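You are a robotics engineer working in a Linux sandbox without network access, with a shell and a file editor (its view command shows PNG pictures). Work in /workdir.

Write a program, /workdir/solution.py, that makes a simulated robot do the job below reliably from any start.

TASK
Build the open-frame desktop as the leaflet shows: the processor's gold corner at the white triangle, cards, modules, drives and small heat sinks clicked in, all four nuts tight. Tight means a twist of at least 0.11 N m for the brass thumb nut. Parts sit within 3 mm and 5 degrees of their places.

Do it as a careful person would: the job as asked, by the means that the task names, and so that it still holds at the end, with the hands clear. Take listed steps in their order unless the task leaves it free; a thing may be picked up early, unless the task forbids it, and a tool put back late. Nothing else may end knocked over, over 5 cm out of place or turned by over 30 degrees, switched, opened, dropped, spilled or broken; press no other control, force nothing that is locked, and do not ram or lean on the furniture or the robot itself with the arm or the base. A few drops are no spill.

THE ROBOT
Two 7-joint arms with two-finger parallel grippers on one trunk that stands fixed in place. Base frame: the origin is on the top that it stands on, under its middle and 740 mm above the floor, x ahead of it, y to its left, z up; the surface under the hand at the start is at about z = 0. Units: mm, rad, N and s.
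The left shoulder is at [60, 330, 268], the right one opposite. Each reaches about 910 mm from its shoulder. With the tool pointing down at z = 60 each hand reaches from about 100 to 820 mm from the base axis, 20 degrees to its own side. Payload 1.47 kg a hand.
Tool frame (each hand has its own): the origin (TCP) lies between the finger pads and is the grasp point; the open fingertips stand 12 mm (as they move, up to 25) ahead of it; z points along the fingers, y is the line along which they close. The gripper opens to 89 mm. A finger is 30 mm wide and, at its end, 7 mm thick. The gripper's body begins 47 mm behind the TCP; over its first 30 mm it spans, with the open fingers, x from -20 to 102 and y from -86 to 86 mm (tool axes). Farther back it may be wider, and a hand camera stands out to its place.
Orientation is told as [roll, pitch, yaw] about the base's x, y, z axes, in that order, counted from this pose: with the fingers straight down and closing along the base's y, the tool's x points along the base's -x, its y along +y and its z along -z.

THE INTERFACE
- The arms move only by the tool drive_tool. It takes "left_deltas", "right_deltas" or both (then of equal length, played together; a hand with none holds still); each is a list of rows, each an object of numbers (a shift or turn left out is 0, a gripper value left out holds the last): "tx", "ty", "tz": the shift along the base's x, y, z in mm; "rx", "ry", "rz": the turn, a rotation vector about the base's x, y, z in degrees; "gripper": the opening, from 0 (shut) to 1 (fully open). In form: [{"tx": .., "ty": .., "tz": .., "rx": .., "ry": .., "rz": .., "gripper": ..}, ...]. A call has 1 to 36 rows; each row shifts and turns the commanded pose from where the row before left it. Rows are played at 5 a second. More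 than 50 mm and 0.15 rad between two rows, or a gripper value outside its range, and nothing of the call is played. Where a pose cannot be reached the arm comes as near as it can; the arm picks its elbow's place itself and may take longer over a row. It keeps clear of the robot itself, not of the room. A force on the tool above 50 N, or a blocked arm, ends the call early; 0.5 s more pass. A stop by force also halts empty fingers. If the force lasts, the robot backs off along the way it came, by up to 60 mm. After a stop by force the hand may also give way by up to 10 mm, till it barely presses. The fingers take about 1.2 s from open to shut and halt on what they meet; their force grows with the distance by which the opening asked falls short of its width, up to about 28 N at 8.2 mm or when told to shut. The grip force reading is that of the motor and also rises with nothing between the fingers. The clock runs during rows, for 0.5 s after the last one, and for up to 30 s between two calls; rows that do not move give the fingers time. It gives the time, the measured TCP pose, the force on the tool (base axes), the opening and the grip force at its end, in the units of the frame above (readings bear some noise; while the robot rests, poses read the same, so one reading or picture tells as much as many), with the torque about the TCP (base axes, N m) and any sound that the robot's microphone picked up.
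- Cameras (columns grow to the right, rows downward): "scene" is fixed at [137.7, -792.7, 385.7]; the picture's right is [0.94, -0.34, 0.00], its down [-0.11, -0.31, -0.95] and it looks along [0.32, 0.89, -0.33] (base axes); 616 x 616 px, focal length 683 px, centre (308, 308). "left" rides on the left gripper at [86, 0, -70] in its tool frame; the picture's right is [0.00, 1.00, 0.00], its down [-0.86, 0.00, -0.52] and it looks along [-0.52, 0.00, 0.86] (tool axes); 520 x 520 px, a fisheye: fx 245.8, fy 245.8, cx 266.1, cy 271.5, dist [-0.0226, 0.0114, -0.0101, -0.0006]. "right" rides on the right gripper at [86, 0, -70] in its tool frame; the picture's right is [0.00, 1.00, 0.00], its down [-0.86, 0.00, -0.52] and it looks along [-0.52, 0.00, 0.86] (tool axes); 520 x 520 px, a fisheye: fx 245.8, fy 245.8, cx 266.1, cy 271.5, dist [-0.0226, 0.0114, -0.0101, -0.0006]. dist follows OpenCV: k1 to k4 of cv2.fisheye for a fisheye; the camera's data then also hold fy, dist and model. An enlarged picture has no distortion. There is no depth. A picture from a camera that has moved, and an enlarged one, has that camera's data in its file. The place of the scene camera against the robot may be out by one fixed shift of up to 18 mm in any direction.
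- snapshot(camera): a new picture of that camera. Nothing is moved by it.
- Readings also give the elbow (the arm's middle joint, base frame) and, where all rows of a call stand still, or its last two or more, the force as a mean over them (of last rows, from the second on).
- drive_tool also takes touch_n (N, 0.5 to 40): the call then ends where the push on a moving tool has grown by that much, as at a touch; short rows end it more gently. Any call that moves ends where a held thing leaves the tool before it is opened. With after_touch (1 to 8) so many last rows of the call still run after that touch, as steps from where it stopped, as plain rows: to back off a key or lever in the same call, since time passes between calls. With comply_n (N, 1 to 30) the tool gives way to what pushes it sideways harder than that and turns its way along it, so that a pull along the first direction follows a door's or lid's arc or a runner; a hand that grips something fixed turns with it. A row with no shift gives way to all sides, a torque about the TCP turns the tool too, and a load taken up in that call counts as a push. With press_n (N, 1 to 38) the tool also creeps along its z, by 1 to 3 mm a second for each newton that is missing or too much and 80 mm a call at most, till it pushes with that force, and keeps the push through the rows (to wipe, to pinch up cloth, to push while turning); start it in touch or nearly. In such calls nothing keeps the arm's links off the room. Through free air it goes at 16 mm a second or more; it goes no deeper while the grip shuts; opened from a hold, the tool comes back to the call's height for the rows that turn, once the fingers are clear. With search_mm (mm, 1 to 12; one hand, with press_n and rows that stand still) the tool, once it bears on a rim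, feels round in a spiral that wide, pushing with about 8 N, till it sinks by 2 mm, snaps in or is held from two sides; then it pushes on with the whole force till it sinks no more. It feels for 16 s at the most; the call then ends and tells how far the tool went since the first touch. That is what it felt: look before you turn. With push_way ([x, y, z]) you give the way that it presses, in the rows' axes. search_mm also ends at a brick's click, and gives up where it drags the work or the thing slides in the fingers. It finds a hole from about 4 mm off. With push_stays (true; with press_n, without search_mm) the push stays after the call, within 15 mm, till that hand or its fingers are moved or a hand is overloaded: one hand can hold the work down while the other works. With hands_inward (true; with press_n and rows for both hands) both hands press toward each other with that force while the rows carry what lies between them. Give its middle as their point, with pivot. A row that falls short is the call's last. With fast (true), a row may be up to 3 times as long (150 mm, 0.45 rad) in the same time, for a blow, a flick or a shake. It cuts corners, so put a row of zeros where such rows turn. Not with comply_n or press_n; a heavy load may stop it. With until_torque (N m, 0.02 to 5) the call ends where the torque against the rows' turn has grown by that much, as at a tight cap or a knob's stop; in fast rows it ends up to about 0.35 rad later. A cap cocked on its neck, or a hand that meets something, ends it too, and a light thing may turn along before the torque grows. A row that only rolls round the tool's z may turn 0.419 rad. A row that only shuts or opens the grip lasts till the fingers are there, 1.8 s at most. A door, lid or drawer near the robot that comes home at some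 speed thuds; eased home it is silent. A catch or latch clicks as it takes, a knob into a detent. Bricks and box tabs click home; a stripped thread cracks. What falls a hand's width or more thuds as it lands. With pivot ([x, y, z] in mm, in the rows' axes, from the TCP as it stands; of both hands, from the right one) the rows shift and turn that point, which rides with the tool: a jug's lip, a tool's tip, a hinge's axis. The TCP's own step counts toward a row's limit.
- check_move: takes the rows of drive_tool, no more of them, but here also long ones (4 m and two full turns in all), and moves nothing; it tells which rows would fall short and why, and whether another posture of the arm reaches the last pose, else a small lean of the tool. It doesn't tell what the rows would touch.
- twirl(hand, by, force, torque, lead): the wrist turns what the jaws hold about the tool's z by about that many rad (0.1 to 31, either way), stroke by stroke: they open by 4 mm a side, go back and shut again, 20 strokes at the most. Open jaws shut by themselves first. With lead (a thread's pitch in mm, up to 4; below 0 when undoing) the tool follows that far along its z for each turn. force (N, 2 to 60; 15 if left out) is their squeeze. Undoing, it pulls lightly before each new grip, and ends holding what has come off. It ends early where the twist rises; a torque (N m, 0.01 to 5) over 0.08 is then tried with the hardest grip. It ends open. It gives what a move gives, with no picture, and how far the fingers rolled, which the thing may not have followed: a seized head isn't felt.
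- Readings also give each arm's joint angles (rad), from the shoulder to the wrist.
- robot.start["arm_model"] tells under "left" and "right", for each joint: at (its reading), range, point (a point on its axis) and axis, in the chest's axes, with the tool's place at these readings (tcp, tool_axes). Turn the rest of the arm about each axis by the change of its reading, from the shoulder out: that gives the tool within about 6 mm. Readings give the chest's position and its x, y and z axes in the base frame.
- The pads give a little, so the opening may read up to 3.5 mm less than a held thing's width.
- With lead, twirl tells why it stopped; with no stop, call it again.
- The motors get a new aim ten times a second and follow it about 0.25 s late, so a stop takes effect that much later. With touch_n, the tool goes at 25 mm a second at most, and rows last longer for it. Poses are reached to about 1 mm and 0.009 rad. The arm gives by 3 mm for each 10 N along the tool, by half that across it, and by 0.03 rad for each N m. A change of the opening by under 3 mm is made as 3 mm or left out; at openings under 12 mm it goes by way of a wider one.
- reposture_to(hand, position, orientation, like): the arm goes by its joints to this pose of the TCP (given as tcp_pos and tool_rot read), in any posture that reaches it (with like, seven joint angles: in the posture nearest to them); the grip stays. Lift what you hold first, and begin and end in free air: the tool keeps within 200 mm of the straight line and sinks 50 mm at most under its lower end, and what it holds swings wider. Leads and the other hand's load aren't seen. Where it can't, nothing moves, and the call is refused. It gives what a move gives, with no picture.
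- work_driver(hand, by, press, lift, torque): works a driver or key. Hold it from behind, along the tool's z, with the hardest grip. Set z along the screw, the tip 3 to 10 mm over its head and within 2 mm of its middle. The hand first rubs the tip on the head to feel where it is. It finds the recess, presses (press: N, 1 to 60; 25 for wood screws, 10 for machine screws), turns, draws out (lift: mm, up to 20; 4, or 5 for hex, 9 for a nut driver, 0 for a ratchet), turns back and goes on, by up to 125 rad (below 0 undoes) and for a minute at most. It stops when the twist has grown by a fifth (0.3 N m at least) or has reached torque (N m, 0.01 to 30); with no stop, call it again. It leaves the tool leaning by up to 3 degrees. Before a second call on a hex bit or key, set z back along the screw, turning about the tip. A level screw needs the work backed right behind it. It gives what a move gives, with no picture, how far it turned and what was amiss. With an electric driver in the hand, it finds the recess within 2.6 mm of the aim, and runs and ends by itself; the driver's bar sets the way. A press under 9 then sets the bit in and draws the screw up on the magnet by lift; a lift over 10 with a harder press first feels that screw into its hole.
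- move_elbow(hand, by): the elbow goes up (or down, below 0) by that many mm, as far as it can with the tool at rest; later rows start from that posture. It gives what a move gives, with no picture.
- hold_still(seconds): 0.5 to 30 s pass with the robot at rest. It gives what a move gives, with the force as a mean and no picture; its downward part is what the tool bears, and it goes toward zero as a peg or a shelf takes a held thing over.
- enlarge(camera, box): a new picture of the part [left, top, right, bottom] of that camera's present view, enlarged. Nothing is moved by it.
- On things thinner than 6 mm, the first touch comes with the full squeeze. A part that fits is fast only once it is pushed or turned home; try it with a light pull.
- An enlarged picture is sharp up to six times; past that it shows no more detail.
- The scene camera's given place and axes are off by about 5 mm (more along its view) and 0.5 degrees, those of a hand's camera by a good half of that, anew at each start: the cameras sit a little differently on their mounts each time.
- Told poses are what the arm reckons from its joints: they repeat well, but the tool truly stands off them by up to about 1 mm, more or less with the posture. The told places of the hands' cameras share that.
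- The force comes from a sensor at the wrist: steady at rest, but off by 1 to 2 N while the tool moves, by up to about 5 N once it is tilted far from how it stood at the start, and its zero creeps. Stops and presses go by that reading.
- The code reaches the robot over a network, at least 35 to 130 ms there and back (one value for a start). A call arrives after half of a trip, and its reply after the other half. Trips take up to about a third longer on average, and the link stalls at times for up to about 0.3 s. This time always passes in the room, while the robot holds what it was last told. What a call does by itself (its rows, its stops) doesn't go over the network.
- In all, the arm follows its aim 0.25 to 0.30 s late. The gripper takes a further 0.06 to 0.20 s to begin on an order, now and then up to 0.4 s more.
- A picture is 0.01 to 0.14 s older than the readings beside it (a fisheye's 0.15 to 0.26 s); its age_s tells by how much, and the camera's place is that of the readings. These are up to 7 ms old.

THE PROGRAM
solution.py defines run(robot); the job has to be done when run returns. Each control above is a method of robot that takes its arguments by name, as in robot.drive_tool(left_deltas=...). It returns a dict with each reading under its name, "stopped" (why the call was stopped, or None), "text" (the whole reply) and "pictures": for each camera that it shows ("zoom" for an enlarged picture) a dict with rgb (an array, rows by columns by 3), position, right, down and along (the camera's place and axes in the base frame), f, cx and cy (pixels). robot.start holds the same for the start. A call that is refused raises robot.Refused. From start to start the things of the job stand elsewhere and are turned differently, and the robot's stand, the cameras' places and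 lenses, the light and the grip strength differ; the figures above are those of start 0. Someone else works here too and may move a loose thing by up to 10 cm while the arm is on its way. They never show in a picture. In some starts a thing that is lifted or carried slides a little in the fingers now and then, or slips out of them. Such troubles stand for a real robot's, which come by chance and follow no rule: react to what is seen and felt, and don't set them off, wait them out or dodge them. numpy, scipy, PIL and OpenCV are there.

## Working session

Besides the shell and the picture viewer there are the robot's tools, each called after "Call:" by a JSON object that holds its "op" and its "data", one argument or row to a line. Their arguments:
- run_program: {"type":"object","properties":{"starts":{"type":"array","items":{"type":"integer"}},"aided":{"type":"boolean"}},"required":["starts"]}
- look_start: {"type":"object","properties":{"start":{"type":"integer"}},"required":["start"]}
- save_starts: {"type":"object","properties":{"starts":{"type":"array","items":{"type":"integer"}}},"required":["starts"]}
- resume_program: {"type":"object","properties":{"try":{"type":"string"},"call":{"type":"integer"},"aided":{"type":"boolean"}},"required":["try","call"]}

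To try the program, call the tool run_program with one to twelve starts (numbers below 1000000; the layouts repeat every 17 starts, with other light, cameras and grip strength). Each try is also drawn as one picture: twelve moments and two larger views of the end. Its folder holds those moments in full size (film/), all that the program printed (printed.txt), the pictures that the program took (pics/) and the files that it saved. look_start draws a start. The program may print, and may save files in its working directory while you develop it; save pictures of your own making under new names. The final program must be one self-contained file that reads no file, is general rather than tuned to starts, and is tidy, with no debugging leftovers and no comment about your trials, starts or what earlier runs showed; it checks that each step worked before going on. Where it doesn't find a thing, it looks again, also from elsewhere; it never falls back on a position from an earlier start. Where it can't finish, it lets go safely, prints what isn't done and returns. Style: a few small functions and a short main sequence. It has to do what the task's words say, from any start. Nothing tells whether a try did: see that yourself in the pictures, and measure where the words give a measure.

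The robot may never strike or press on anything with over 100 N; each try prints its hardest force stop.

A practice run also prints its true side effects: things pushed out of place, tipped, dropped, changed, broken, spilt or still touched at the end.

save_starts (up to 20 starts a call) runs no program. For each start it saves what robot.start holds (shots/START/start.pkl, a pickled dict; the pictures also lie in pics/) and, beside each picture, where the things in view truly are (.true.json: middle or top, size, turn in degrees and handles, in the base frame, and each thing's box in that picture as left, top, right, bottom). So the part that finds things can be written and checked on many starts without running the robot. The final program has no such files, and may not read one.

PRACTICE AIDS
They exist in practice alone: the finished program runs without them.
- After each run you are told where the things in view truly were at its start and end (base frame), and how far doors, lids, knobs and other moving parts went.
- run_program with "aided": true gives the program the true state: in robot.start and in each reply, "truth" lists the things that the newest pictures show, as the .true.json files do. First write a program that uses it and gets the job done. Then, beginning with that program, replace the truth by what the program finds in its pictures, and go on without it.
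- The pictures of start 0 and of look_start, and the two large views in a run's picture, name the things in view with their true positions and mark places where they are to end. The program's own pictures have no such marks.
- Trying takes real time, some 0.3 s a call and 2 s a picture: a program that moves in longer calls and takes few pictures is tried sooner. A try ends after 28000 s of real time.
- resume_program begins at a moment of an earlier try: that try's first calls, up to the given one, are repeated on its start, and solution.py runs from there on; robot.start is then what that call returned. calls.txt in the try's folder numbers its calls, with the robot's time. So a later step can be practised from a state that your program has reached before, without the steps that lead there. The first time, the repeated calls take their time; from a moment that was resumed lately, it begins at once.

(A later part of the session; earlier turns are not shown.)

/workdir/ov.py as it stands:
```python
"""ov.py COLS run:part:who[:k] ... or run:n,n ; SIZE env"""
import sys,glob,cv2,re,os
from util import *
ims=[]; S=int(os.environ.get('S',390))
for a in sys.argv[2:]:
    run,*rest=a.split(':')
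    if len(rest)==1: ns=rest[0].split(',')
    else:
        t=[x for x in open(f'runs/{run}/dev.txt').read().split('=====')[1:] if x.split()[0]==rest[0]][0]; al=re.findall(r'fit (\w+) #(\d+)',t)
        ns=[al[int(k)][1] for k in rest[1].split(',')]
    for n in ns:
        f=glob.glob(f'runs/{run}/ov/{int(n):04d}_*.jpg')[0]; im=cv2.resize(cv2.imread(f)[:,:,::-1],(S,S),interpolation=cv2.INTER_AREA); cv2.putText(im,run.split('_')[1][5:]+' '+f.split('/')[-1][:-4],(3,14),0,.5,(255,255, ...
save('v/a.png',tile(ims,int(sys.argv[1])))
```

```bash
cd /workdir; python3 lg.py 018_start34;  python3 lg.py 018_start36; python3 lg.py 018_start47 -v | tail -n 12; python3 lg.py 018_start46 9 -v | tail -n 8
```

```text
## 018_start34
0 process @89 S22q.53 L[30.6] T.52:2.3 h.34:0.9 h.27:0.7 f.30:1.8 h.30:0.9 f.23:0.5 z6.7 z1.3 z0.3
1 chipset @127 S22q.54 L[34.0] T.65:1.3 h.56:0.2 h.42:0.5 f.48:0.3 h.38:0.4 f.42:0.2 z6.3 z2.0 ~ z0.5 <snap> z-1.8
2 regulat @170 S22q.69 L[22.0,56.0] T.64:0.5 h.53:1.0 h.31:0.8 T.47:2.2 h.52:0.8 h.45:0.5 f.25:2.2 h.30:0.2 f.24:0.2 z6.4 z0.0 <snap> z-1.2
3 process @232 S22q.64 L[60.0] T.44:0.5 h.39:0.8 h.48:0.4 f.30:1.9 h.46:0.3 f.26:0.2 z52.9 z-1.4
4 cooler  @268 S22q.60 L[60.0] T.43:1.7 h.40:0.5 h.45:0.2 f.29:0.3 h.41:0.3 f.26:0.2 z27.1 z-1.4
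5 thumb n @305 S22q.89 L[17.6] T.58:1.2 h.61:0.6 h.59:0.7 f.19:0.7 h.57:0.4 f.20:1.5 z12.4 z5.4 ST
6 thumb n @347 S22q.65 R[17.6] T.67:0.5 h.55:1.3 h.27:0.2 f.32:1.8 h.26:0.5 f.31:0.1 z11.4 z3.1 ST
7 thumb n @390 S22q.89 L[17.6] T.60:2.0 h.58:0.5 h.57:0.3 f.53:1.6 h.57:0.1 f.51:0.5 z11.8 z2.9 z2.8 ST
8 thumb n @433 S22q.87 L[17.6] T.59:1.7 h.59:0.7 h.60:0.8 f.46:0.4 h.57:0.3 f.50:0.2 z11.6 z2.7 ST
9 memory  @475 S22q.60 L[6.6] T.57:0.6 h.54:0.4 h.39:0.8 f.43:0.6 h.40:0.2 f.39:0.2 z6.5 z-0.6 <snap> z-1.7
10 memory @512 S22q.59 L[6.6] T.57:0.6 h.53:0.5 h.42:0.3 f.41:1.0 h.39:0.2 f.23:0.3 z5.6 z-0.1 z0.1 <snap> PT
11 power  @565 S22q.67 R[52.0,13.0] T.48:0.4 h.37:0.8 h.40:1.4 T.46:2.6 h.29:0.8 h.33:0.7 f.51:0.7 h.32:0.4 f.45:0.9 z9.1 z6.6 ~ z4.2 z4.5 ~ z4.4 z4.7 {the power module does not go in} h.35:0.3 h.34:0.3 f.56:0.3 h.32:0.5 f.51:0.8 z8.7 z5.4 ~ z3.4 z3.7 ~ z3.7 z3.9 {the power module does not go in} S22q.52 L[13.0] T.47:1.9 h.31:0.6 h.33:0.5 f.53:0.2 h.33:0.1 f.53:0.6 z9.1 z4.6 ~ z3.3 z3.4 ~ z1.6 z0.2 <snap> PT
12 flash  @704 S22q.41 L[6.2] T.51:1.4 h.33:0.5 h.35:0.5 f.46:0.4 h.32:0.5 f.44:0.5 z6.3 <snap> z-0.8
13 coin c @739 S22q.47 L[3.2] T.54:0.8 h.00:0.0 h.24:1.1 f.48:0.5 h.19:0.6 f.51:0.4 z9.2 z1.5 <snap> z-2.5
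14 networ @778 S22q.52 L[22.5,10.6] T.46:0.5 h.47:0.5 h.30:0.8 T.61:2.5 h.42:0.7 h.47:1.1 f.48:1.9 h.49:0.3 f.39:0.2 z8.5 z0.3 <snap> PT
15 graphi @864 S22q.67 L[15.4] T.67:0.6 h.58:0.6 h.62:0.3 f.20:2.5 h.61:0.7 f.16:0.4 z9.1 z3.2 ~ z-0.4 z-0.7 <snap> PT
16 orange @925 S22q.50 R[11.6] T.62:0.3 h.46:0.5 h.27:1.0 f.54:1.6 h.23:0.9 f.53:0.3 z24.4 z18.0 ~ z-0.2 z0.2 <snap> z-1.7
17 teal d @965 S22q.47 R[11.6] T.48:0.4 h.35:0.6 h.29:0.6 f.42:0.4 h.24:0.8 f.40:0.4 z24.2 z15.8 ~ z-2.4 <snap> z-3.9
18 purple @1005 S22q.43 R[11.6] T.41:0.3 h.36:0.2 h.32:0.2 f.44:0.9 h.27:0.2 f.44:0.3 z24.0 z19.2 ~ z0.5 <snap> z-1.5 {SAY The desktop is built.}
## 018_start36
0 process @90 S22q.50 R[30.6] T.56:1.0 h.37:1.9 h.31:0.2 f.27:0.9 h.32:0.5 f.23:0.2 z7.1 z1.6 ~ z1.1 z1.0
1 chipset @128 S22q.63 R[34.0] T.54:0.1 h.46:1.7 h.40:0.2 f.39:2.1 h.35:0.4 f.34:0.2 z5.4 z-0.2 z-0.3 <snap> PT
2 regulat @187 S22q.44 R[22.0,56.0] T.49:0.7 h.44:1.5 h.40:0.4 T.23:1.4 h.16:0.9 h.11:0.4 f.22:1.5 h.09:0.4 f.22:0.3 z6.6 z1.8 ~ z-0.8 z-1.8 PF PF {the regulator heat sink is not home} S22q.46 L[56.0,16.0] T.26:1.8 h.47:0.4 h.49:0.3 T.45:5.7 h.40:0.8 h.28:0.7 f.25:2.5 h.29:0.4 f.24:0.3 z6.1 z0.7 <snap> z-0.7
3 process @347 S22q.71 L[60.0] T.56:1.2 h.60:1.9 h.52:0.7 f.26:1.9 h.49:0.4 f.24:0.1 z53.4 z-0.6
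4 cooler  @383 S22q.60 L[60.0] T.37:1.5 h.37:1.6 h.42:0.7 f.25:0.1 h.41:0.2 f.24:0.5 z27.3 z-1.1
5 thumb n @422 S22q.89 R[17.6] T.24:1.3 h.23:2.5 h.42:0.2 f.25:1.8 h.33:0.5 f.27:0.8 z12.3 z5.0 ST
6 thumb n @463 S22q.56 L[17.6] T.63:0.6 h.62:0.2 h.59:0.7 f.26:1.6 h.58:0.4 f.26:0.2 z11.6 z9.6 ~ z4.4 ST
7 thumb n @506 S22q.86 L[17.6] T.64:1.7 h.58:1.2 h.59:0.2 f.45:0.5 h.58:0.1 f.49:0.5 z11.5 z4.9 ST
8 thumb n @551 S22q.90 R[17.6] T.35:0.9 h.25:2.4 h.29:0.8 f.29:2.1 h.23:0.2 f.33:0.2 z12.5 z3.6 ST
9 memory  @592 S22q.55 L[6.6] T.71:0.7 h.45:0.8 h.30:3.2 f.39:1.3 h.34:0.5 f.43:1.1 z6.0 z0.3 <snap> z-1.1
10 memory @635 S22q.50 L[6.6] T.63:0.4 h.46:1.1 h.47:1.2 f.36:1.0 h.40:0.3 f.16:0.4 z6.2 z0.8 z0.2 <snap> PT
11 power  @688 S22q.21 S150q.38 S22q.37 R[52.0] T.43:0.5 h.39:0.4 h.29:0.4 f.44:1.8 h.30:0.2 f.37:0.2 z9.6 z5.3 ~ z3.3 z2.9 ~ z1.4 z1.5 <snap> z-2.4
12 flash  @747 S22q.29 L[6.2] T.56:1.6 h.40:1.8 h.33:0.5 f.51:2.3 h.24:0.3 f.39:0.2 z6.2 z-1.1 z-2.6 PF <snap> PT
13 coin c @817 S22q.37 L[3.2] T.56:1.3 h.00:0.0 h.00:0.0 f.49:0.6 h.00:0.0 f.48:0.2 z8.4 z4.4 ~ z1.4 <snap> z-1.9
14 networ @861 S22q.44 L[10.6] T.48:0.6 h.48:0.6 h.49:0.4 f.47:0.1 h.47:0.4 f.37:0.3 z9.2 z0.5 z0.2 <snap> PT
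15 graphi @915 S22q.57 L[47.7,15.4] T.55:0.4 h.52:1.7 h.45:0.8 T.66:3.8 h.67:1.9 h.58:0.9 f.23:2.2 h.58:0.2 f.14:0.3 z9.0 z-0.9 z-1.5 PF PF {the graphics card is not home} S22q.54 L[15.4] T.64:0.9 h.60:0.3 h.60:0.7 f.26:1.5 h.58:0.6 f.15:0.4 z9.4 z-0.5 z-0.6 <snap> PT
16 orange @1072 S22q.41 R[11.6] T.52:0.3 h.32:1.3 h.19:0.5 f.55:1.7 h.19:0.1 f.47:0.9 z23.3 z0.3 z0.0 <snap> PT
17 teal d @1130 S22q.47 R[11.6] T.53:2.2 h.38:0.9 h.22:1.3 f.40:0.6 h.18:0.5 f.33:0.5 z23.9 z-1.0 <snap> z-2.5
18 purple @1169 S22q.43 R[11.6] T.59:1.9 h.17:1.0 h.11:1.5 f.45:0.8 h.14:1.2 f.42:0.4 z25.4 z25.1 ~ z18.6 ~ z15.7 z15.8 {the purple disk drive does not go in} h.14:0.8 h.13:0.5 f.42:0.3 h.15:2.1 f.40:0.3 z33.5 z33.6 ~ z14.8 ~ z13.9 {the purple disk drive does not go in} S22q.44 L[11.6] T.45:0.2 h.24:2.1 h.24:1.9 f.40:2.5 h.28:1.4 f.38:0.3 z23.3 z1.1 <snap> z-0.6 {SAY The desktop is built.}
search processor r22 q0.38 at [450.7,-178.8,18.5] up [-0.01,0.0,1.0] err [-0.3,-0.8,-1.5] (0.3s)
choose processor right [(30.6,[0.0,0.0,27.0],[0.0,0.0,-1.0],1.5)] (0.0s)
  95 t188 drive r 1x{gripper: 0.43} {} -> [440.3,-134.2,195.1] F [-0.3,0.1,-0.3] g 39.1 
  fit take #98 q0.53 d [-0.4,0.75,0.0] [-0.1,0.2,-0.2] f1480 err [-0.7,-0.1,-1.5]
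  99 t193 drive r 2x{tx: -0.06,ty: 0.95,tz: -19.99,rx: -0.07,ry: 0.22,rz: -0.16} {} -> [450.0,-177.9,87.3] F [-0.5,-0.3,-0.4] g 39.1 
  100 t196 drive r 12x{ty: 0.22,tz: -45.0} {touch_n: 5} -> [450.1,-178.0,43.1] F [-0.6,-0.1,-0.4] g 39.1 
  101 t197 drive r 1x{gripper: 0.0} {} -> [450.5,-178.0,43.9] F [-0.8,-0.6,2.4] g 31.3 
  102 t199 drive r 4x{tx: 0.23,ty: 0.22,tz: 16.33,rx: 0.15,ry: -0.1,rz: -0.03} {} -> [450.8,-177.7,59.9] F [-0.1,-0.2,-0.6] g 31.3 
  103 t200 drive r 3x{tz: 45.0} {} -> [450.6,-177.9,104.3] F [-0.6,-0.1,-0.6] g 31.3 
  fit check_hold #105 q0.33 d [0.24,0.31,1.0] [0.0,-0.6,0.0] f1028 err [-0.1,0.1,-0.5]
choose processor right [(32.3,[0.0,0.0,28.0],[0.0,0.01,-1.0],0.0)] (0.0s)
  106 t204 repos r  {hand: right} -> [365.8,51.1,134.5] F [-4.3,3.2,1.1] g 0.0 {'stopped': ' the held thing left the tool; the commanded pose is no','stopped (right hand)': 'the held thing left t
  536 t1445 drive r 2x{tx: -0.79,ty: 1.18,tz: -20.0,rx: -0.12,ry: -0.56,rz: 0.07} {} -> [241.8,326.8,90.9] F [0.0,0.0,1.3] g 14.8 
  537 t1448 drive r 12x{tx: 0.64,ty: 0.75,tz: -44.99} {touch_n: 5} -> [243.1,327.7,47.4] F [0.1,-0.1,1.2] g 14.8 
  538 t1450 drive r 1x{gripper: 0.0} {} -> [243.2,327.4,47.3] F [0.1,-1.0,1.3] g 6.6 
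  539 t1451 drive r 4x{tx: 0.37,ty: 0.1,tz: 15.59,rx: 0.04,ry: -0.11,rz: -0.11} {} -> [243.9,327.3,62.5] F [0.1,0.1,0.7] g 6.6 
  540 t1452 drive r 3x{tz: 45.0} {} -> [243.9,327.3,107.1] F [0.2,0.2,0.7] g 6.6 
  fit check_hold #542 q0.46 d [-0.26,-0.22,1.22] [0.0,-0.9,0.0] f375 err [0.1,0.3,-0.3]
choose memory stick right [(7.6,[0.0,0.0,40.0],[0.0,0.02,-1.0],0.0)] (0.0s)
  543 t1456 repos r  {hand: right} -> [274.2,306.0,129.0] F [1.7,-0.2,2.0] g 0.0 {'stopped': ' the held thing left the tool; the commanded pose is no','stopped (right hand)': 'the held thing left
```

```bash
cd /workdir; for s in 34 36 39 44 46 47; do grep STATE runs/018_start$s/dev.txt | sed -n '1p;10p;$p' | tr '\n' ' '; echo; done; python3 lg.py 018_start39 -b; python3 lg.py 018_start44 -b; python3 lg.py 018_start46
```

```text
STATE survey call 89 real 362 STATE 8 call 433 real 1429 STATE 18 call 1005 real 2635 
STATE survey call 90 real 353 STATE 8 call 551 real 1639 STATE 18 call 1169 real 2890 
STATE survey call 91 real 351 STATE 8 call 573 real 1727 STATE 18 call 1660 real 5275 
STATE survey call 92 real 347 STATE 8 call 456 real 1451 STATE 18 call 1225 real 3224 
STATE survey call 102 real 366 STATE 8 call 482 real 1475 STATE 9 call 523 real 1670 
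STATE survey call 87 real 350 STATE 0 call 87 real 350 
## 018_start39
2 regulat @190 S22q.49 L[22.0,56.0] T.48:0.4 h.51:2.4 h.52:0.4 T.25:1.6 h.16:0.8 h.13:0.5 f.26:0.9 h.07:0.3 f.22:0.3 z5.9 z1.7 ~ z0.2 z0.1 z-0.5 !261 t420 drirce on the tool passed its limit at 50 N (the re'} PF PF {the regulator heat sink is not home} S22q.38 L[56.0,56.0] T.41:10.9 {the regulator heat sink is no longer where it was} S22q.43 R[16.0,56.0] T.29:1.5 h.17:1.7 !326 reposturre_to REFUSED it found no way there; nothing moved h.30:0.7 T.47:3.8 h.44:1.8 h.41:1.2 f.28:2.3 h.22:0.4 f.26:0.2 z5.7 z1.2 <snap> z-0.2
11 power  @689 S22q.67 R[52.0,13.0] T.49:0.8 h.34:0.8 h.39:4.5 T.37:2.9 h.21:0.8 h.29:0.9 f.51:1.2 h.28:0.3 f.52:0.3 z9.0 z5.3 ~ z3.7 ~ z2.9 {the power module does not go in} h.29:0.3 h.29:0.5 f.53:0.5 h.29:0.6 f.48:0.2 z8.3 z5.6 ~ z2.5 ~ z2.1 {the power module does not go in} S22q.50 L[13.0] T.39:0.3 h.34:0.8 h.25:4.7 f.40:1.2 h.29:0.5 f.37:0.6 z9.2 z8.4 ~ z5.3 ~ z4.8 {the power module does not go in} S22q.52 R[13.0] T.32:0.7 h.10:1.3 h.15:2.6 f.48:2.8 h.15:0.5 f.39:0.2 z19.8 ~ z18.4 ~ z18.6 {the power module does not go in} S22q.50 R[13.0] T.35:0.4 h.31:0.5 h.34:0.6 f.48:0.6 h.33:0.4 f.48:0.7 z8.5 z5.0 ~ z1.7 <snap> z-1.0
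16 orange @1066 S22q.31 L[11.6] T.33:2.0 !1084 t2384 dld thing left the tool; the commanded pose is no'} {the orange disk drive slipped out of the fingers} S22q.15 S150q.38 S22q.17 S600q.44 S22q.22 {no grip gets the orange disk drive into its place} S22q.18 S150q.50 S22q.19 S600q.35 S22q.22 L[11.6,11.6] T.14:2.3 {the fingers missed the orange disk drive} S22q.20 S150q.26 S22q.27 {no grip gets the orange disk drive into its place} S22q.20 S150q.28 S22q.27 {no grip gets the orange disk drive into its place} S22q.18 S150q.34 S22q.14 S600q.51 S22q.18 S600q.51 S22q.18 {no grip gets the orange disk drive into its place} S22q.21 S150q.23 S22q.30 {no grip gets the orange disk drive into its place} {RESULT False}
17 teal d @1423 S22q.51 R[11.6] T.43:0.4 h.37:1.2 h.32:1.1 f.30:1.1 h.26:0.4 f.41:2.9 z23.7 z23.0 ~ z19.8 z19.4 ~ z14.1 z13.5 {the teal disk drive does not go in} h.29:1.8 h.35:1.2 f.36:0.6 h.35:1.6 f.42:0.3 z24.2 z22.9 ~ z14.8 z14.5 ~ z5.0 z4.0 z-0.2 PF PF {the teal disk drive is not home} S22q.18 S150q.40 S22q.14 S600q.47 S22q.23 L[11.6,11.6] T.17:4.1 {the fingers missed the teal disk drive} S22q.22 S150q.30 S22q.17 L[11.6,11.6] T.23:3.5 {the fingers missed the teal disk drive} S22q.28 L[11.6,11.6] T.10:1.0 {the fingers missed the teal disk drive} S22q.23 S150q.57 S22q.18 L[11.6,11.6] T.17:2.2 {the fingers missed the teal disk drive} S22q.26 L[11.6] !1656 reposture_to REFUSED it found no way there; nothing moved !1658 reposture_to REFUSED it found no way there; nothing moved !1660 reposture_to REFUSED it found no way there; nothing moved {it found no way there; nothing moved} {RESULT False}
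## 018_start44
1 chipset @128 S22q.69 R[34.0] T.64:0.8 {the fingers missed the chipset heat sink} S22q.61 R[34.0] T.64:0.5 h.53:0.4 h.29:1.0 f.37:0.1 h.21:0.3 f.31:0.5 z5.7 z-0.9 <snap> z-2.3
12 flash  @621 S22q.64 R[6.2] T.55:0.9 h.12:1.9 h.14:1.6 f.06:0.8 h.30:5.1 f.08:0.2 z40.6 z39.6 ~ z34.7 z36.7 ~ z38.5 z39.1 {the flash module does not go in} h.33:1.0 h.11:0.8 f.07:0.2 h.18:20.4 f.10:0.2 z62.8 z63.0 ~ z67.0 z65.7 ~ z65.5 z65.6 {the flash module does not go in} S22q.63 L[6.2] T.30:1.5 {the fingers missed the flash module} S22q.60 R[22.8] !705 t1732 retop); the commanded pose is now the measured one'} !take TROUBLE stop); the commanded pose is now the measured one {the force on the tool passed its limit at 81 N (the readings are from } S22q.55 R[22.8] !713 t1770 retop); the commanded pose is now the measured one'} !take TROUBLE stop); the commanded pose is now the measured one {the force on the tool passed its limit at 53 N (the readings are from } S22q.55 R[22.8,6.2] !721 t1805 retop); the commanded pose is now the measured one'} !take TROUBLE stop); the commanded pose is now the measured one {the force on the tool passed its limit at 58 N (the readings are from } S22q.63 L[6.2] T.01:2.6 {the flash module is no longer where it was} {RESULT False}
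13 coin c @733 S22q.04 S150q.55 S22q.48 L[20.0] T.01:0.8 {the coin cell is no longer where it was} S22q.54 L[3.2] T.61:2.4 {the fingers missed the coin cell} S22q.44 L[3.2] T.61:7.4 {the coin cell is no longer where it was} S22q.49 L[3.2] T.48:0.5 {the fingers missed the coin cell} S22q.41 L[3.2] T.57:8.6 {the coin cell is no longer where it was} S22q.60 L[3.2] T.45:0.5 {the fingers missed the coin cell} S22q.39 R[3.2] T.50:9.7 {the coin cell is no longer where it was} {RESULT False}
17 teal d @1093 S22q.03 S150q.11 S22q.12 S600q.58 S22q.53 L[11.6] T.61:0.5 h.36:0.6 h.38:0.4 f.36:0.5 h.39:0.3 f.36:0.3 z23.8 z23.1 ~ z20.2 z20.1 ~ z16.2 z16.3 {the teal disk drive does not go in} h.36:7.2 h.39:0.4 f.33:2.7 h.40:0.2 f.36:1.1 z24.4 z23.7 ~ z2.7 <snap> z0.9
## 018_start46
0 process @102 S22q.46 R[30.6] T.51:0.5 h.30:1.1 h.39:1.1 f.26:0.3 h.36:0.3 f.24:0.2 z6.8 z0.0 z0.1
1 chipset @139 S22q.69 L[34.0] T.56:1.2 h.53:0.9 h.54:0.9 f.26:1.6 h.59:0.2 f.20:0.1 z5.5 z-0.1 <snap> z-1.7
2 regulat @180 S22q.60 R[56.0] T.50:0.2 h.44:0.5 h.33:0.8 f.19:1.5 h.32:0.6 f.16:0.1 z5.6 z0.2 z-2.4 <snap> PT
3 process @244 S22q.82 R[60.0] T.73:0.4 h.59:0.8 h.55:0.2 f.26:0.7 h.49:0.3 f.26:0.2 z52.6 z-0.7
4 cooler  @282 S22q.66 L[60.0] T.40:1.1 h.38:1.0 h.34:0.2 f.33:1.2 h.35:0.3 f.32:0.1 z26.8 z12.2 ~ z-1.4
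5 thumb n @320 S22q.88 R[17.6] T.40:0.4 h.24:1.8 h.24:0.2 f.18:1.1 h.25:0.4 f.15:0.7 z11.8 z3.9 ST
6 thumb n @362 S22q.87 R[17.6,17.6,17.6] T.26:0.1 h.31:1.4 h.61:1.8 T.56:1.1 h.63:1.9 !398 reposturre_to REFUSED it found no way there; nothing moved !400 reposturre_to REFUSED it found no way there; nothing moved h.61:0.7 T.65:1.3 h.57:0.3 h.32:0.5 f.32:0.5 h.31:0.4 f.33:0.2 z12.2 z3.5 ST
7 thumb n @442 S22q.86 R[17.6] T.50:0.2 h.24:1.2 h.26:0.5 f.42:1.1 h.27:0.5 f.32:0.3 z12.1 z2.7 ST
8 thumb n @482 S22q.54 L[17.6] T.58:1.4 h.61:1.2 h.55:0.5 f.31:1.5 h.55:0.3 f.29:0.4 z12.8 z3.4 !517 t1283 tw, 2.78, -0.56, 0.87, -3.08] E [75.0, 459.0, 536.0] !TEXT the lef measured one | fingers rolled: 3.037 | strokes: 2 !518 t1284 dr, 2.78, -0.57, 0.87, -3.08] E [77.0, 459.0, 536.0] !520 t1346 dr8, 2.77, -0.6, 0.87, -3.06] E [83.0, 460.0, 535.0] ST
9 memory  @523 S22q.59 R[6.6] T.61:0.7 h.46:1.3 !543 t1456 retool; the commanded pose is now the measured one'}
```

```bash
cd /workdir; python3 lg.py 018_start44 11; python3 lg.py 018_start44 12 -v | cut -c1-175 | head -32; S=300 python3 ov.py 5 018_start44:11:-1 018_start44:12:0,1,2,3,4,5,6,7,8
```

```text
## 018_start44
11 power  @580 S22q.38 R[52.0] T.39:1.1 h.36:1.1 h.39:0.9 f.38:1.2 h.39:0.8 f.41:1.0 z9.2 z3.4 ~ z-0.4 z-0.5 <snap> z-1.8
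## 018_start44
 12 flash module
STATE 12 call 621 real 1849
search flash module r22 q0.64 at [500.4,-249.3,29.0] up [0.04,0.0,1.0] err [-0.6,-0.3,-1.0] (0.1s)
choose flash module right [(6.2,[0.0,0.0,54.0],[0.0,0.0,-1.0],1.1)] (0.3s)
  628 t1529 drive r 1x{gripper: 0.16} {} -> [527.4,-284.3,205.6] F [-1.8,0.1,0.4] g 13.9 
  fit take #631 q0.55 d [-0.9,-0.07,-0.02] [-0.2,1.0,-0.3] f1473 err [-1.5,-0.4,-1.0]
  632 t1533 drive r 2x{tx: 0.45,ty: -0.72,tz: -20.03,rx: -0.19,ry: 1.01,rz: -0.32} {} -> [500.8,-245.7,105.0] F [-1.8,0.4,-0.3] g 13.9 
  633 t1536 drive r 12x{tx: -0.89,ty: -2.17,tz: -44.94} {touch_n: 5} -> [499.9,-248.5,61.0] F [-1.7,0.4,0.2] g 13.9 
  634 t1538 drive r 1x{gripper: 0.0} {} -> [500.0,-248.0,61.0] F [-1.3,1.2,0.2] g 6.7 
  635 t1539 drive r 4x{tx: -0.12,ty: -0.17,tz: 15.37,rx: 0.19,ry: -0.05,rz: 0.16} {} -> [499.4,-248.1,76.2] F [-1.6,0.3,-5.8] g 8.1 
  636 t1540 drive r 3x{tz: 45.0} {} -> [499.6,-247.4,122.4] F [-1.5,0.4,-5.4] g 11.3 
  fit check_hold #638 q0.12 d [0.49,0.81,1.66] [1.4,0.0,0.2] f1022 err [-1.3,-5.4,-1.7]
choose flash module right [(11.7,[-2.0,0.0,55.0],[0.02,0.0,-1.0],0.0)] (0.0s)
  fit check_hold #642 q0.14 d [-0.13,-1.44,-0.7] [0.1,1.9,1.1] f1022 err [-2.5,-2.5,1.7]
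  fit check_frame #644 q0.06 d [0.19,-0.22,-0.77] [0.0,-0.1,0.0] f566 err 
  645 t1548 drive r 8x{tx: 1.45,ty: 0.96,tz: -33.72,rx: -1.91,ry: -0.17,rz: 1.01} {touch_n: 4} -> [213.7,8.1,127.6] F [-2.1,-1.8,-0.8] g 7.5 {'stopped': ' the force on the too
  fit check_hold #647 q0.30 d [0.86,1.26,4.87] [-4.1,-0.1,-0.5] f1026 err [-1.5,-1.1,-1.1]
  fit check_frame #649 q0.08 d [-0.17,0.03,0.04] [0.0,-0.1,0.0] f570 err 
  650 t1552 drive r 21x{tx: 2.82,ty: 0.32,tz: -36.78,rx: -0.1,ry: 4.27,rz: 1.58} {touch_n: 4} -> [213.7,8.8,124.8] F [-2.5,-1.5,-0.3] g 8.1 {'stopped': ' the force on the tool
HEIGHT feel [1.6,0.1,40.6]
  651 t1554 drive r 21x{tz: -48.56} {touch_n: 4} -> [213.0,8.7,123.8] F [-1.9,-1.1,-0.4] g 8.1 {'stopped': ' touch'}
HEIGHT feel [1.1,-0.4,39.6]
  652 t1570 drive r 5x{} {press_n: 10,push_way: [0,0,-1],search_mm: 2.5} -> [210.6,7.6,118.9] F [-1.7,-5.5,1.9] g 8.1 {'the right tool went since the first touch': [-2.2,-1.2,
     TEXT right joints allow a turn about the tool's z of: [3.316,-2.793] | the right tool went since the first touch: [-2.2,-1.2,-5.1] | hardest press of base,trunk or arm so
HEIGHT feel [-1.9,-4.0,34.7]
  653 t1571 drive r 18x{tz: -42.71} {touch_n: 4} -> [210.4,8.1,120.8] F [-2.4,-1.0,1.1] g 7.5 {'stopped': ' touch'}
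HEIGHT feel [-1.5,-4.5,36.7]
  654 t1588 drive r 5x{} {press_n: 10,push_way: [0,0,-1],search_mm: 3.5} -> [208.9,8.2,122.6] F [-3.2,-2.9,2.5] g 7.5 {'the right tool went since the first touch': [-1.9,-0.1,
     TEXT right joints allow a turn about the tool's z of: [3.142,-2.967] | the right tool went since the first touch: [-1.9,-0.1,1.6] | hardest press of base,trunk or arm so 
HEIGHT feel [-3.8,-5.0,38.5]
  655 t1589 drive r 20x{tz: -46.5} {touch_n: 4} -> [209.0,8.3,123.2] F [-1.7,-2.4,0.9] g 7.2 {'stopped': ' touch'}
```

View /workdir/v/a.png

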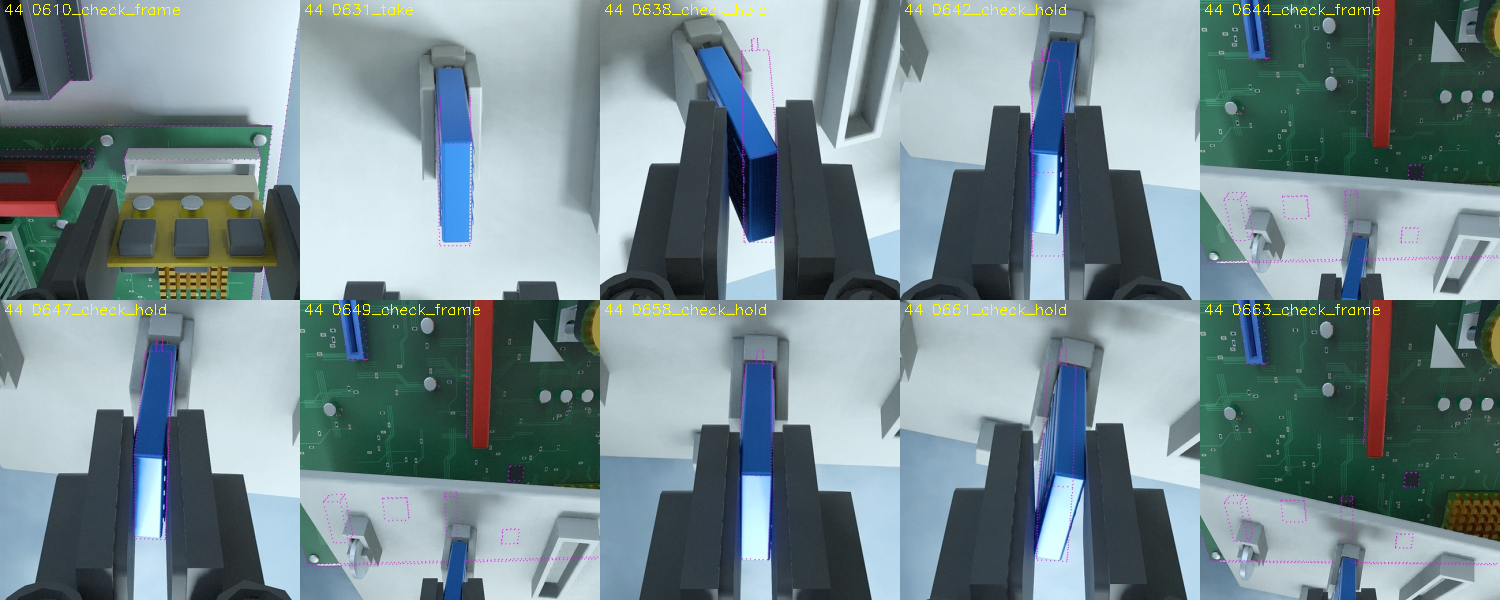

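```bash
cd /workdir; python3 lg.py 018_start39 2 -v | cut -c1-150 | sed -n '19,62p'; grep -n "hardest press\|leant" runs/018_start39/dev.txt | sed 's/.*hardest/hardest/' | cut -c1-60 | uniq -c; S=300 python3 ov.py 5 018_start39:2:3,4,5,6,7 018_start36:2:3,4,5,6,7
```

```text
  218 t356 drive r 12x{tx: -3.94,ty: 36.2,tz: -26.43} {touch_n: 5} -> [323.0,-71.7,161.8] F [0.8,0.9,-0.2] g 64.4 
  219 t357 drive r 1x{gripper: 0.0} {} -> [323.0,-71.9,161.8] F [0.5,0.5,0.1] g 56.0 
  220 t358 drive l 1x{gripper: 0.34} {} -> [302.5,-50.2,163.4] F [-0.6,0.1,-0.2] g 29.7 
  221 t360 drive l 4x{tx: -52.27,ty: 18.33,tz: 32.61,rx: 0.03,ry: 0.28,rz: -0.21} {} -> [249.2,-30.7,196.2] F [-0.4,0.3,-0.2] g 29.7 
  fit check_hold #223 q0.16 d [-0.34,-0.32,0.64] [-0.3,0.4,0.1] f653 err [0.3,0.2,0.4]
choose regulator heat sink right [(57.0,[0.0,0.0,29.0],[0.01,0.01,-1.0],0.0)] (0.0s)
  fit check_hold #228 q0.13 d [-0.23,0.06,0.43] [0.0,0.1,-0.1] f656 err [-0.5,0.2,-0.3]
  fit check_frame #230 q0.26 d [-0.07,0.14,-0.89] [-0.1,0.3,0.0] f504 err 
  231 t373 drive r 7x{tx: 0.35,ty: 0.27,tz: -32.93,rx: -0.09,ry: 0.45,rz: -0.03} {touch_n: 4} -> [375.5,235.9,62.5] F [0.9,0.4,-0.6] g 56.0 
  fit check_hold #233 q0.07 d [-0.29,-0.14,0.02] [-0.1,-0.3,-0.1] f663 err [-0.4,0.4,-0.2]
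  fit check_frame #235 q0.22 d [-0.01,0.2,0.15] [0.0,0.1,0.0] f443 err 
  236 t377 drive r 3x{tx: 0.23,ty: 0.05,tz: -4.94,rx: 0.13,ry: -0.2,rz: -0.1} {touch_n: 4} -> [376.1,236.3,57.6] F [0.8,0.6,-0.8] g 56.0 
HEIGHT feel [-0.1,1.0,5.9]
  237 t379 drive r 6x{tz: -13.85} {touch_n: 4} -> [376.3,236.6,53.4] F [0.2,0.5,0.3] g 56.0 {'stopped': ' touch'}
HEIGHT feel [-0.4,1.2,1.7]
  238 t396 drive r 5x{} {press_n: 10,push_way: [0,0,-1],search_mm: 2.5} -> [375.2,234.8,52.0] F [4.1,-1.1,8.8] g 56.0 {'the right tool went since the 
     TEXT right joints allow a turn about the tool's z of: [2.443,-4.538] | the right tool went since the first touch: [-0.9,-1.7,-1.4]
HEIGHT feel [1.2,0.3,0.2]
  239 t397 drive r 4x{tz: -8.24} {touch_n: 4} -> [374.7,235.3,51.9] F [0.7,0.6,-0.2] g 56.0 {'stopped': ' touch'}
HEIGHT feel [0.8,-0.3,0.1]
  240 t398 drive r 1x{tz: -2.0} {} -> [375.0,236.0,51.9] F [0.5,0.6,2.4] g 56.0 
  241 t398 drive r 1x{tx: -0.23,ty: -0.49,tz: -2.0} {} -> [375.0,236.0,51.9] F [0.9,0.3,4.6] g 56.0 
  242 t399 drive r 1x{tx: -0.19,ty: -0.52,tz: -2.0} {} -> [375.1,236.1,51.9] F [-0.5,-0.3,7.4] g 56.0 
  243 t400 drive r 1x{tx: -0.4,ty: -0.65,tz: -2.0} {} -> [375.1,236.2,51.9] F [-1.0,-2.5,11.5] g 56.0 
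  244 t401 drive r 1x{tx: -0.45,ty: -0.94,tz: -2.0} {} -> [375.1,236.1,51.9] F [0.1,-0.4,12.7] g 56.0 
  245 t402 drive r 1x{tx: -0.34,ty: -0.66,tz: -2.0} {} -> [375.0,236.1,52.0] F [0.2,0.8,14.8] g 56.0 
  246 t402 drive r 1x{tx: -0.26,ty: -0.54,tz: -2.0} {} -> [375.1,236.1,51.8] F [-0.4,-0.4,17.2] g 56.0 
  247 t403 drive r 1x{tx: -0.39,ty: -0.66,tz: -2.0} {} -> [375.0,236.1,51.7] F [-0.2,-1.0,19.9] g 56.0 
  248 t404 drive r 1x{tx: -0.3,ty: -0.72,tz: -1.77} {} -> [375.1,236.0,51.6] F [0.2,-0.2,20.4] g 56.0 
  249 t405 drive r 1x{tx: -0.33,ty: -0.57,tz: -1.62} {} -> [375.1,235.7,51.4] F [0.3,0.7,22.3] g 56.0 
  250 t406 drive r 1x{tx: -0.32,ty: -0.27,tz: -1.05} {} -> [375.1,235.7,51.4] F [-0.4,-0.5,24.1] g 56.0 
  251 t407 drive r 1x{tx: -0.39,ty: -0.39,tz: -0.51} {} -> [375.1,235.7,51.4] F [-0.5,-0.6,23.9] g 56.0 
  252 t407 drive r 1x{tx: -0.4,ty: -0.4,tz: -0.57} {} -> [375.1,235.6,51.3] F [0.7,0.6,24.6] g 56.0 
  253 t409 drive r 4x{tx: 4.4,ty: 7.11,tz: 20.92,rx: 1.05,ry: -0.72,rz: -0.1} {} -> [375.1,235.6,51.2] F [1.1,0.6,0.6] g 56.0 
HEIGHT set_ [0.0,0.6,-0.5]
  254 t410 drive r 1x{gripper: 0.72} {} -> [375.1,235.5,51.0] F [1.0,0.3,-0.2] g 64.0 
  255 t411 drive r 4x{tx: -1.07,ty: -1.62,tz: 64.67,rx: -0.11} {} -> [374.1,234.3,115.7] F [0.8,0.8,-0.2] g 64.0 
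  256 t413 drive r 1x{gripper: 0.0} {} -> [374.1,234.1,116.0] F [1.0,0.7,0.0] g 0.0 
  258 t417 drive r 4x{tz: -25.0} {} -> [374.5,236.2,72.6] F [0.5,0.3,0.1] g 0.0 
  259 t418 drive r 10x{tz: -22.0} {touch_n: 4} -> [374.5,236.4,70.4] F [0.7,0.1,0.1] g 0.0 {'stopped': ' touch'}
  260 t419 drive r 1x{tz: -2.0} {} -> [374.7,236.6,70.3] F [0.1,-0.9,2.6] g 0.0 
  261 t420 drive r 1x{tx: -0.2,ty: -0.24,tz: -2.0} {} -> [376.0,237.2,70.4] F [0.6,0.4,2.5] g 0.0 {'stopped': ' the force on the tool passed its limit
  262 t421 drive r 1x{tx: -1.0,ty: -0.53,tz: -2.0} {} -> [375.0,237.2,70.3] F [1.7,0.2,2.9] g 0.0 
  263 t422 drive r 1x{tx: -0.25,ty: -0.55,tz: -2.0} {} -> [375.0,237.1,70.2] F [0.5,-1.3,5.8] g 0.0 
      1 hardest at 50 N | stopped: the arm was blocked (forearm on s
      1 hardest at 50 N | fingers rolled: 8.831 | strokes: 5
      1 hardest at 50 N | fingers rolled: 9.844 | strokes: 8 | stopp
      1 hardest at 50 N | fingers rolled: 16.005 | strokes: 6
      1 hardest at 50 N | fingers rolled: 15.359 | strokes: 6
      1 hardest at 50 N | fingers rolled: 3.299 | strokes: 4 | stopp
      6 hardest at 50 N | stopped in row 5 (left hand): it sank and 
      2 hardest at 50 N
      2 hardest at 50 N | stopped in row 5 (right hand): it sank and
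      1 hardest at 50 N | stopped in row 5 (left hand): it sank and 
      2 hardest at 50 N
      1 hardest at 50 N | stopped in row 5 (right hand): it sank and
      1 hardest at 50 N
```

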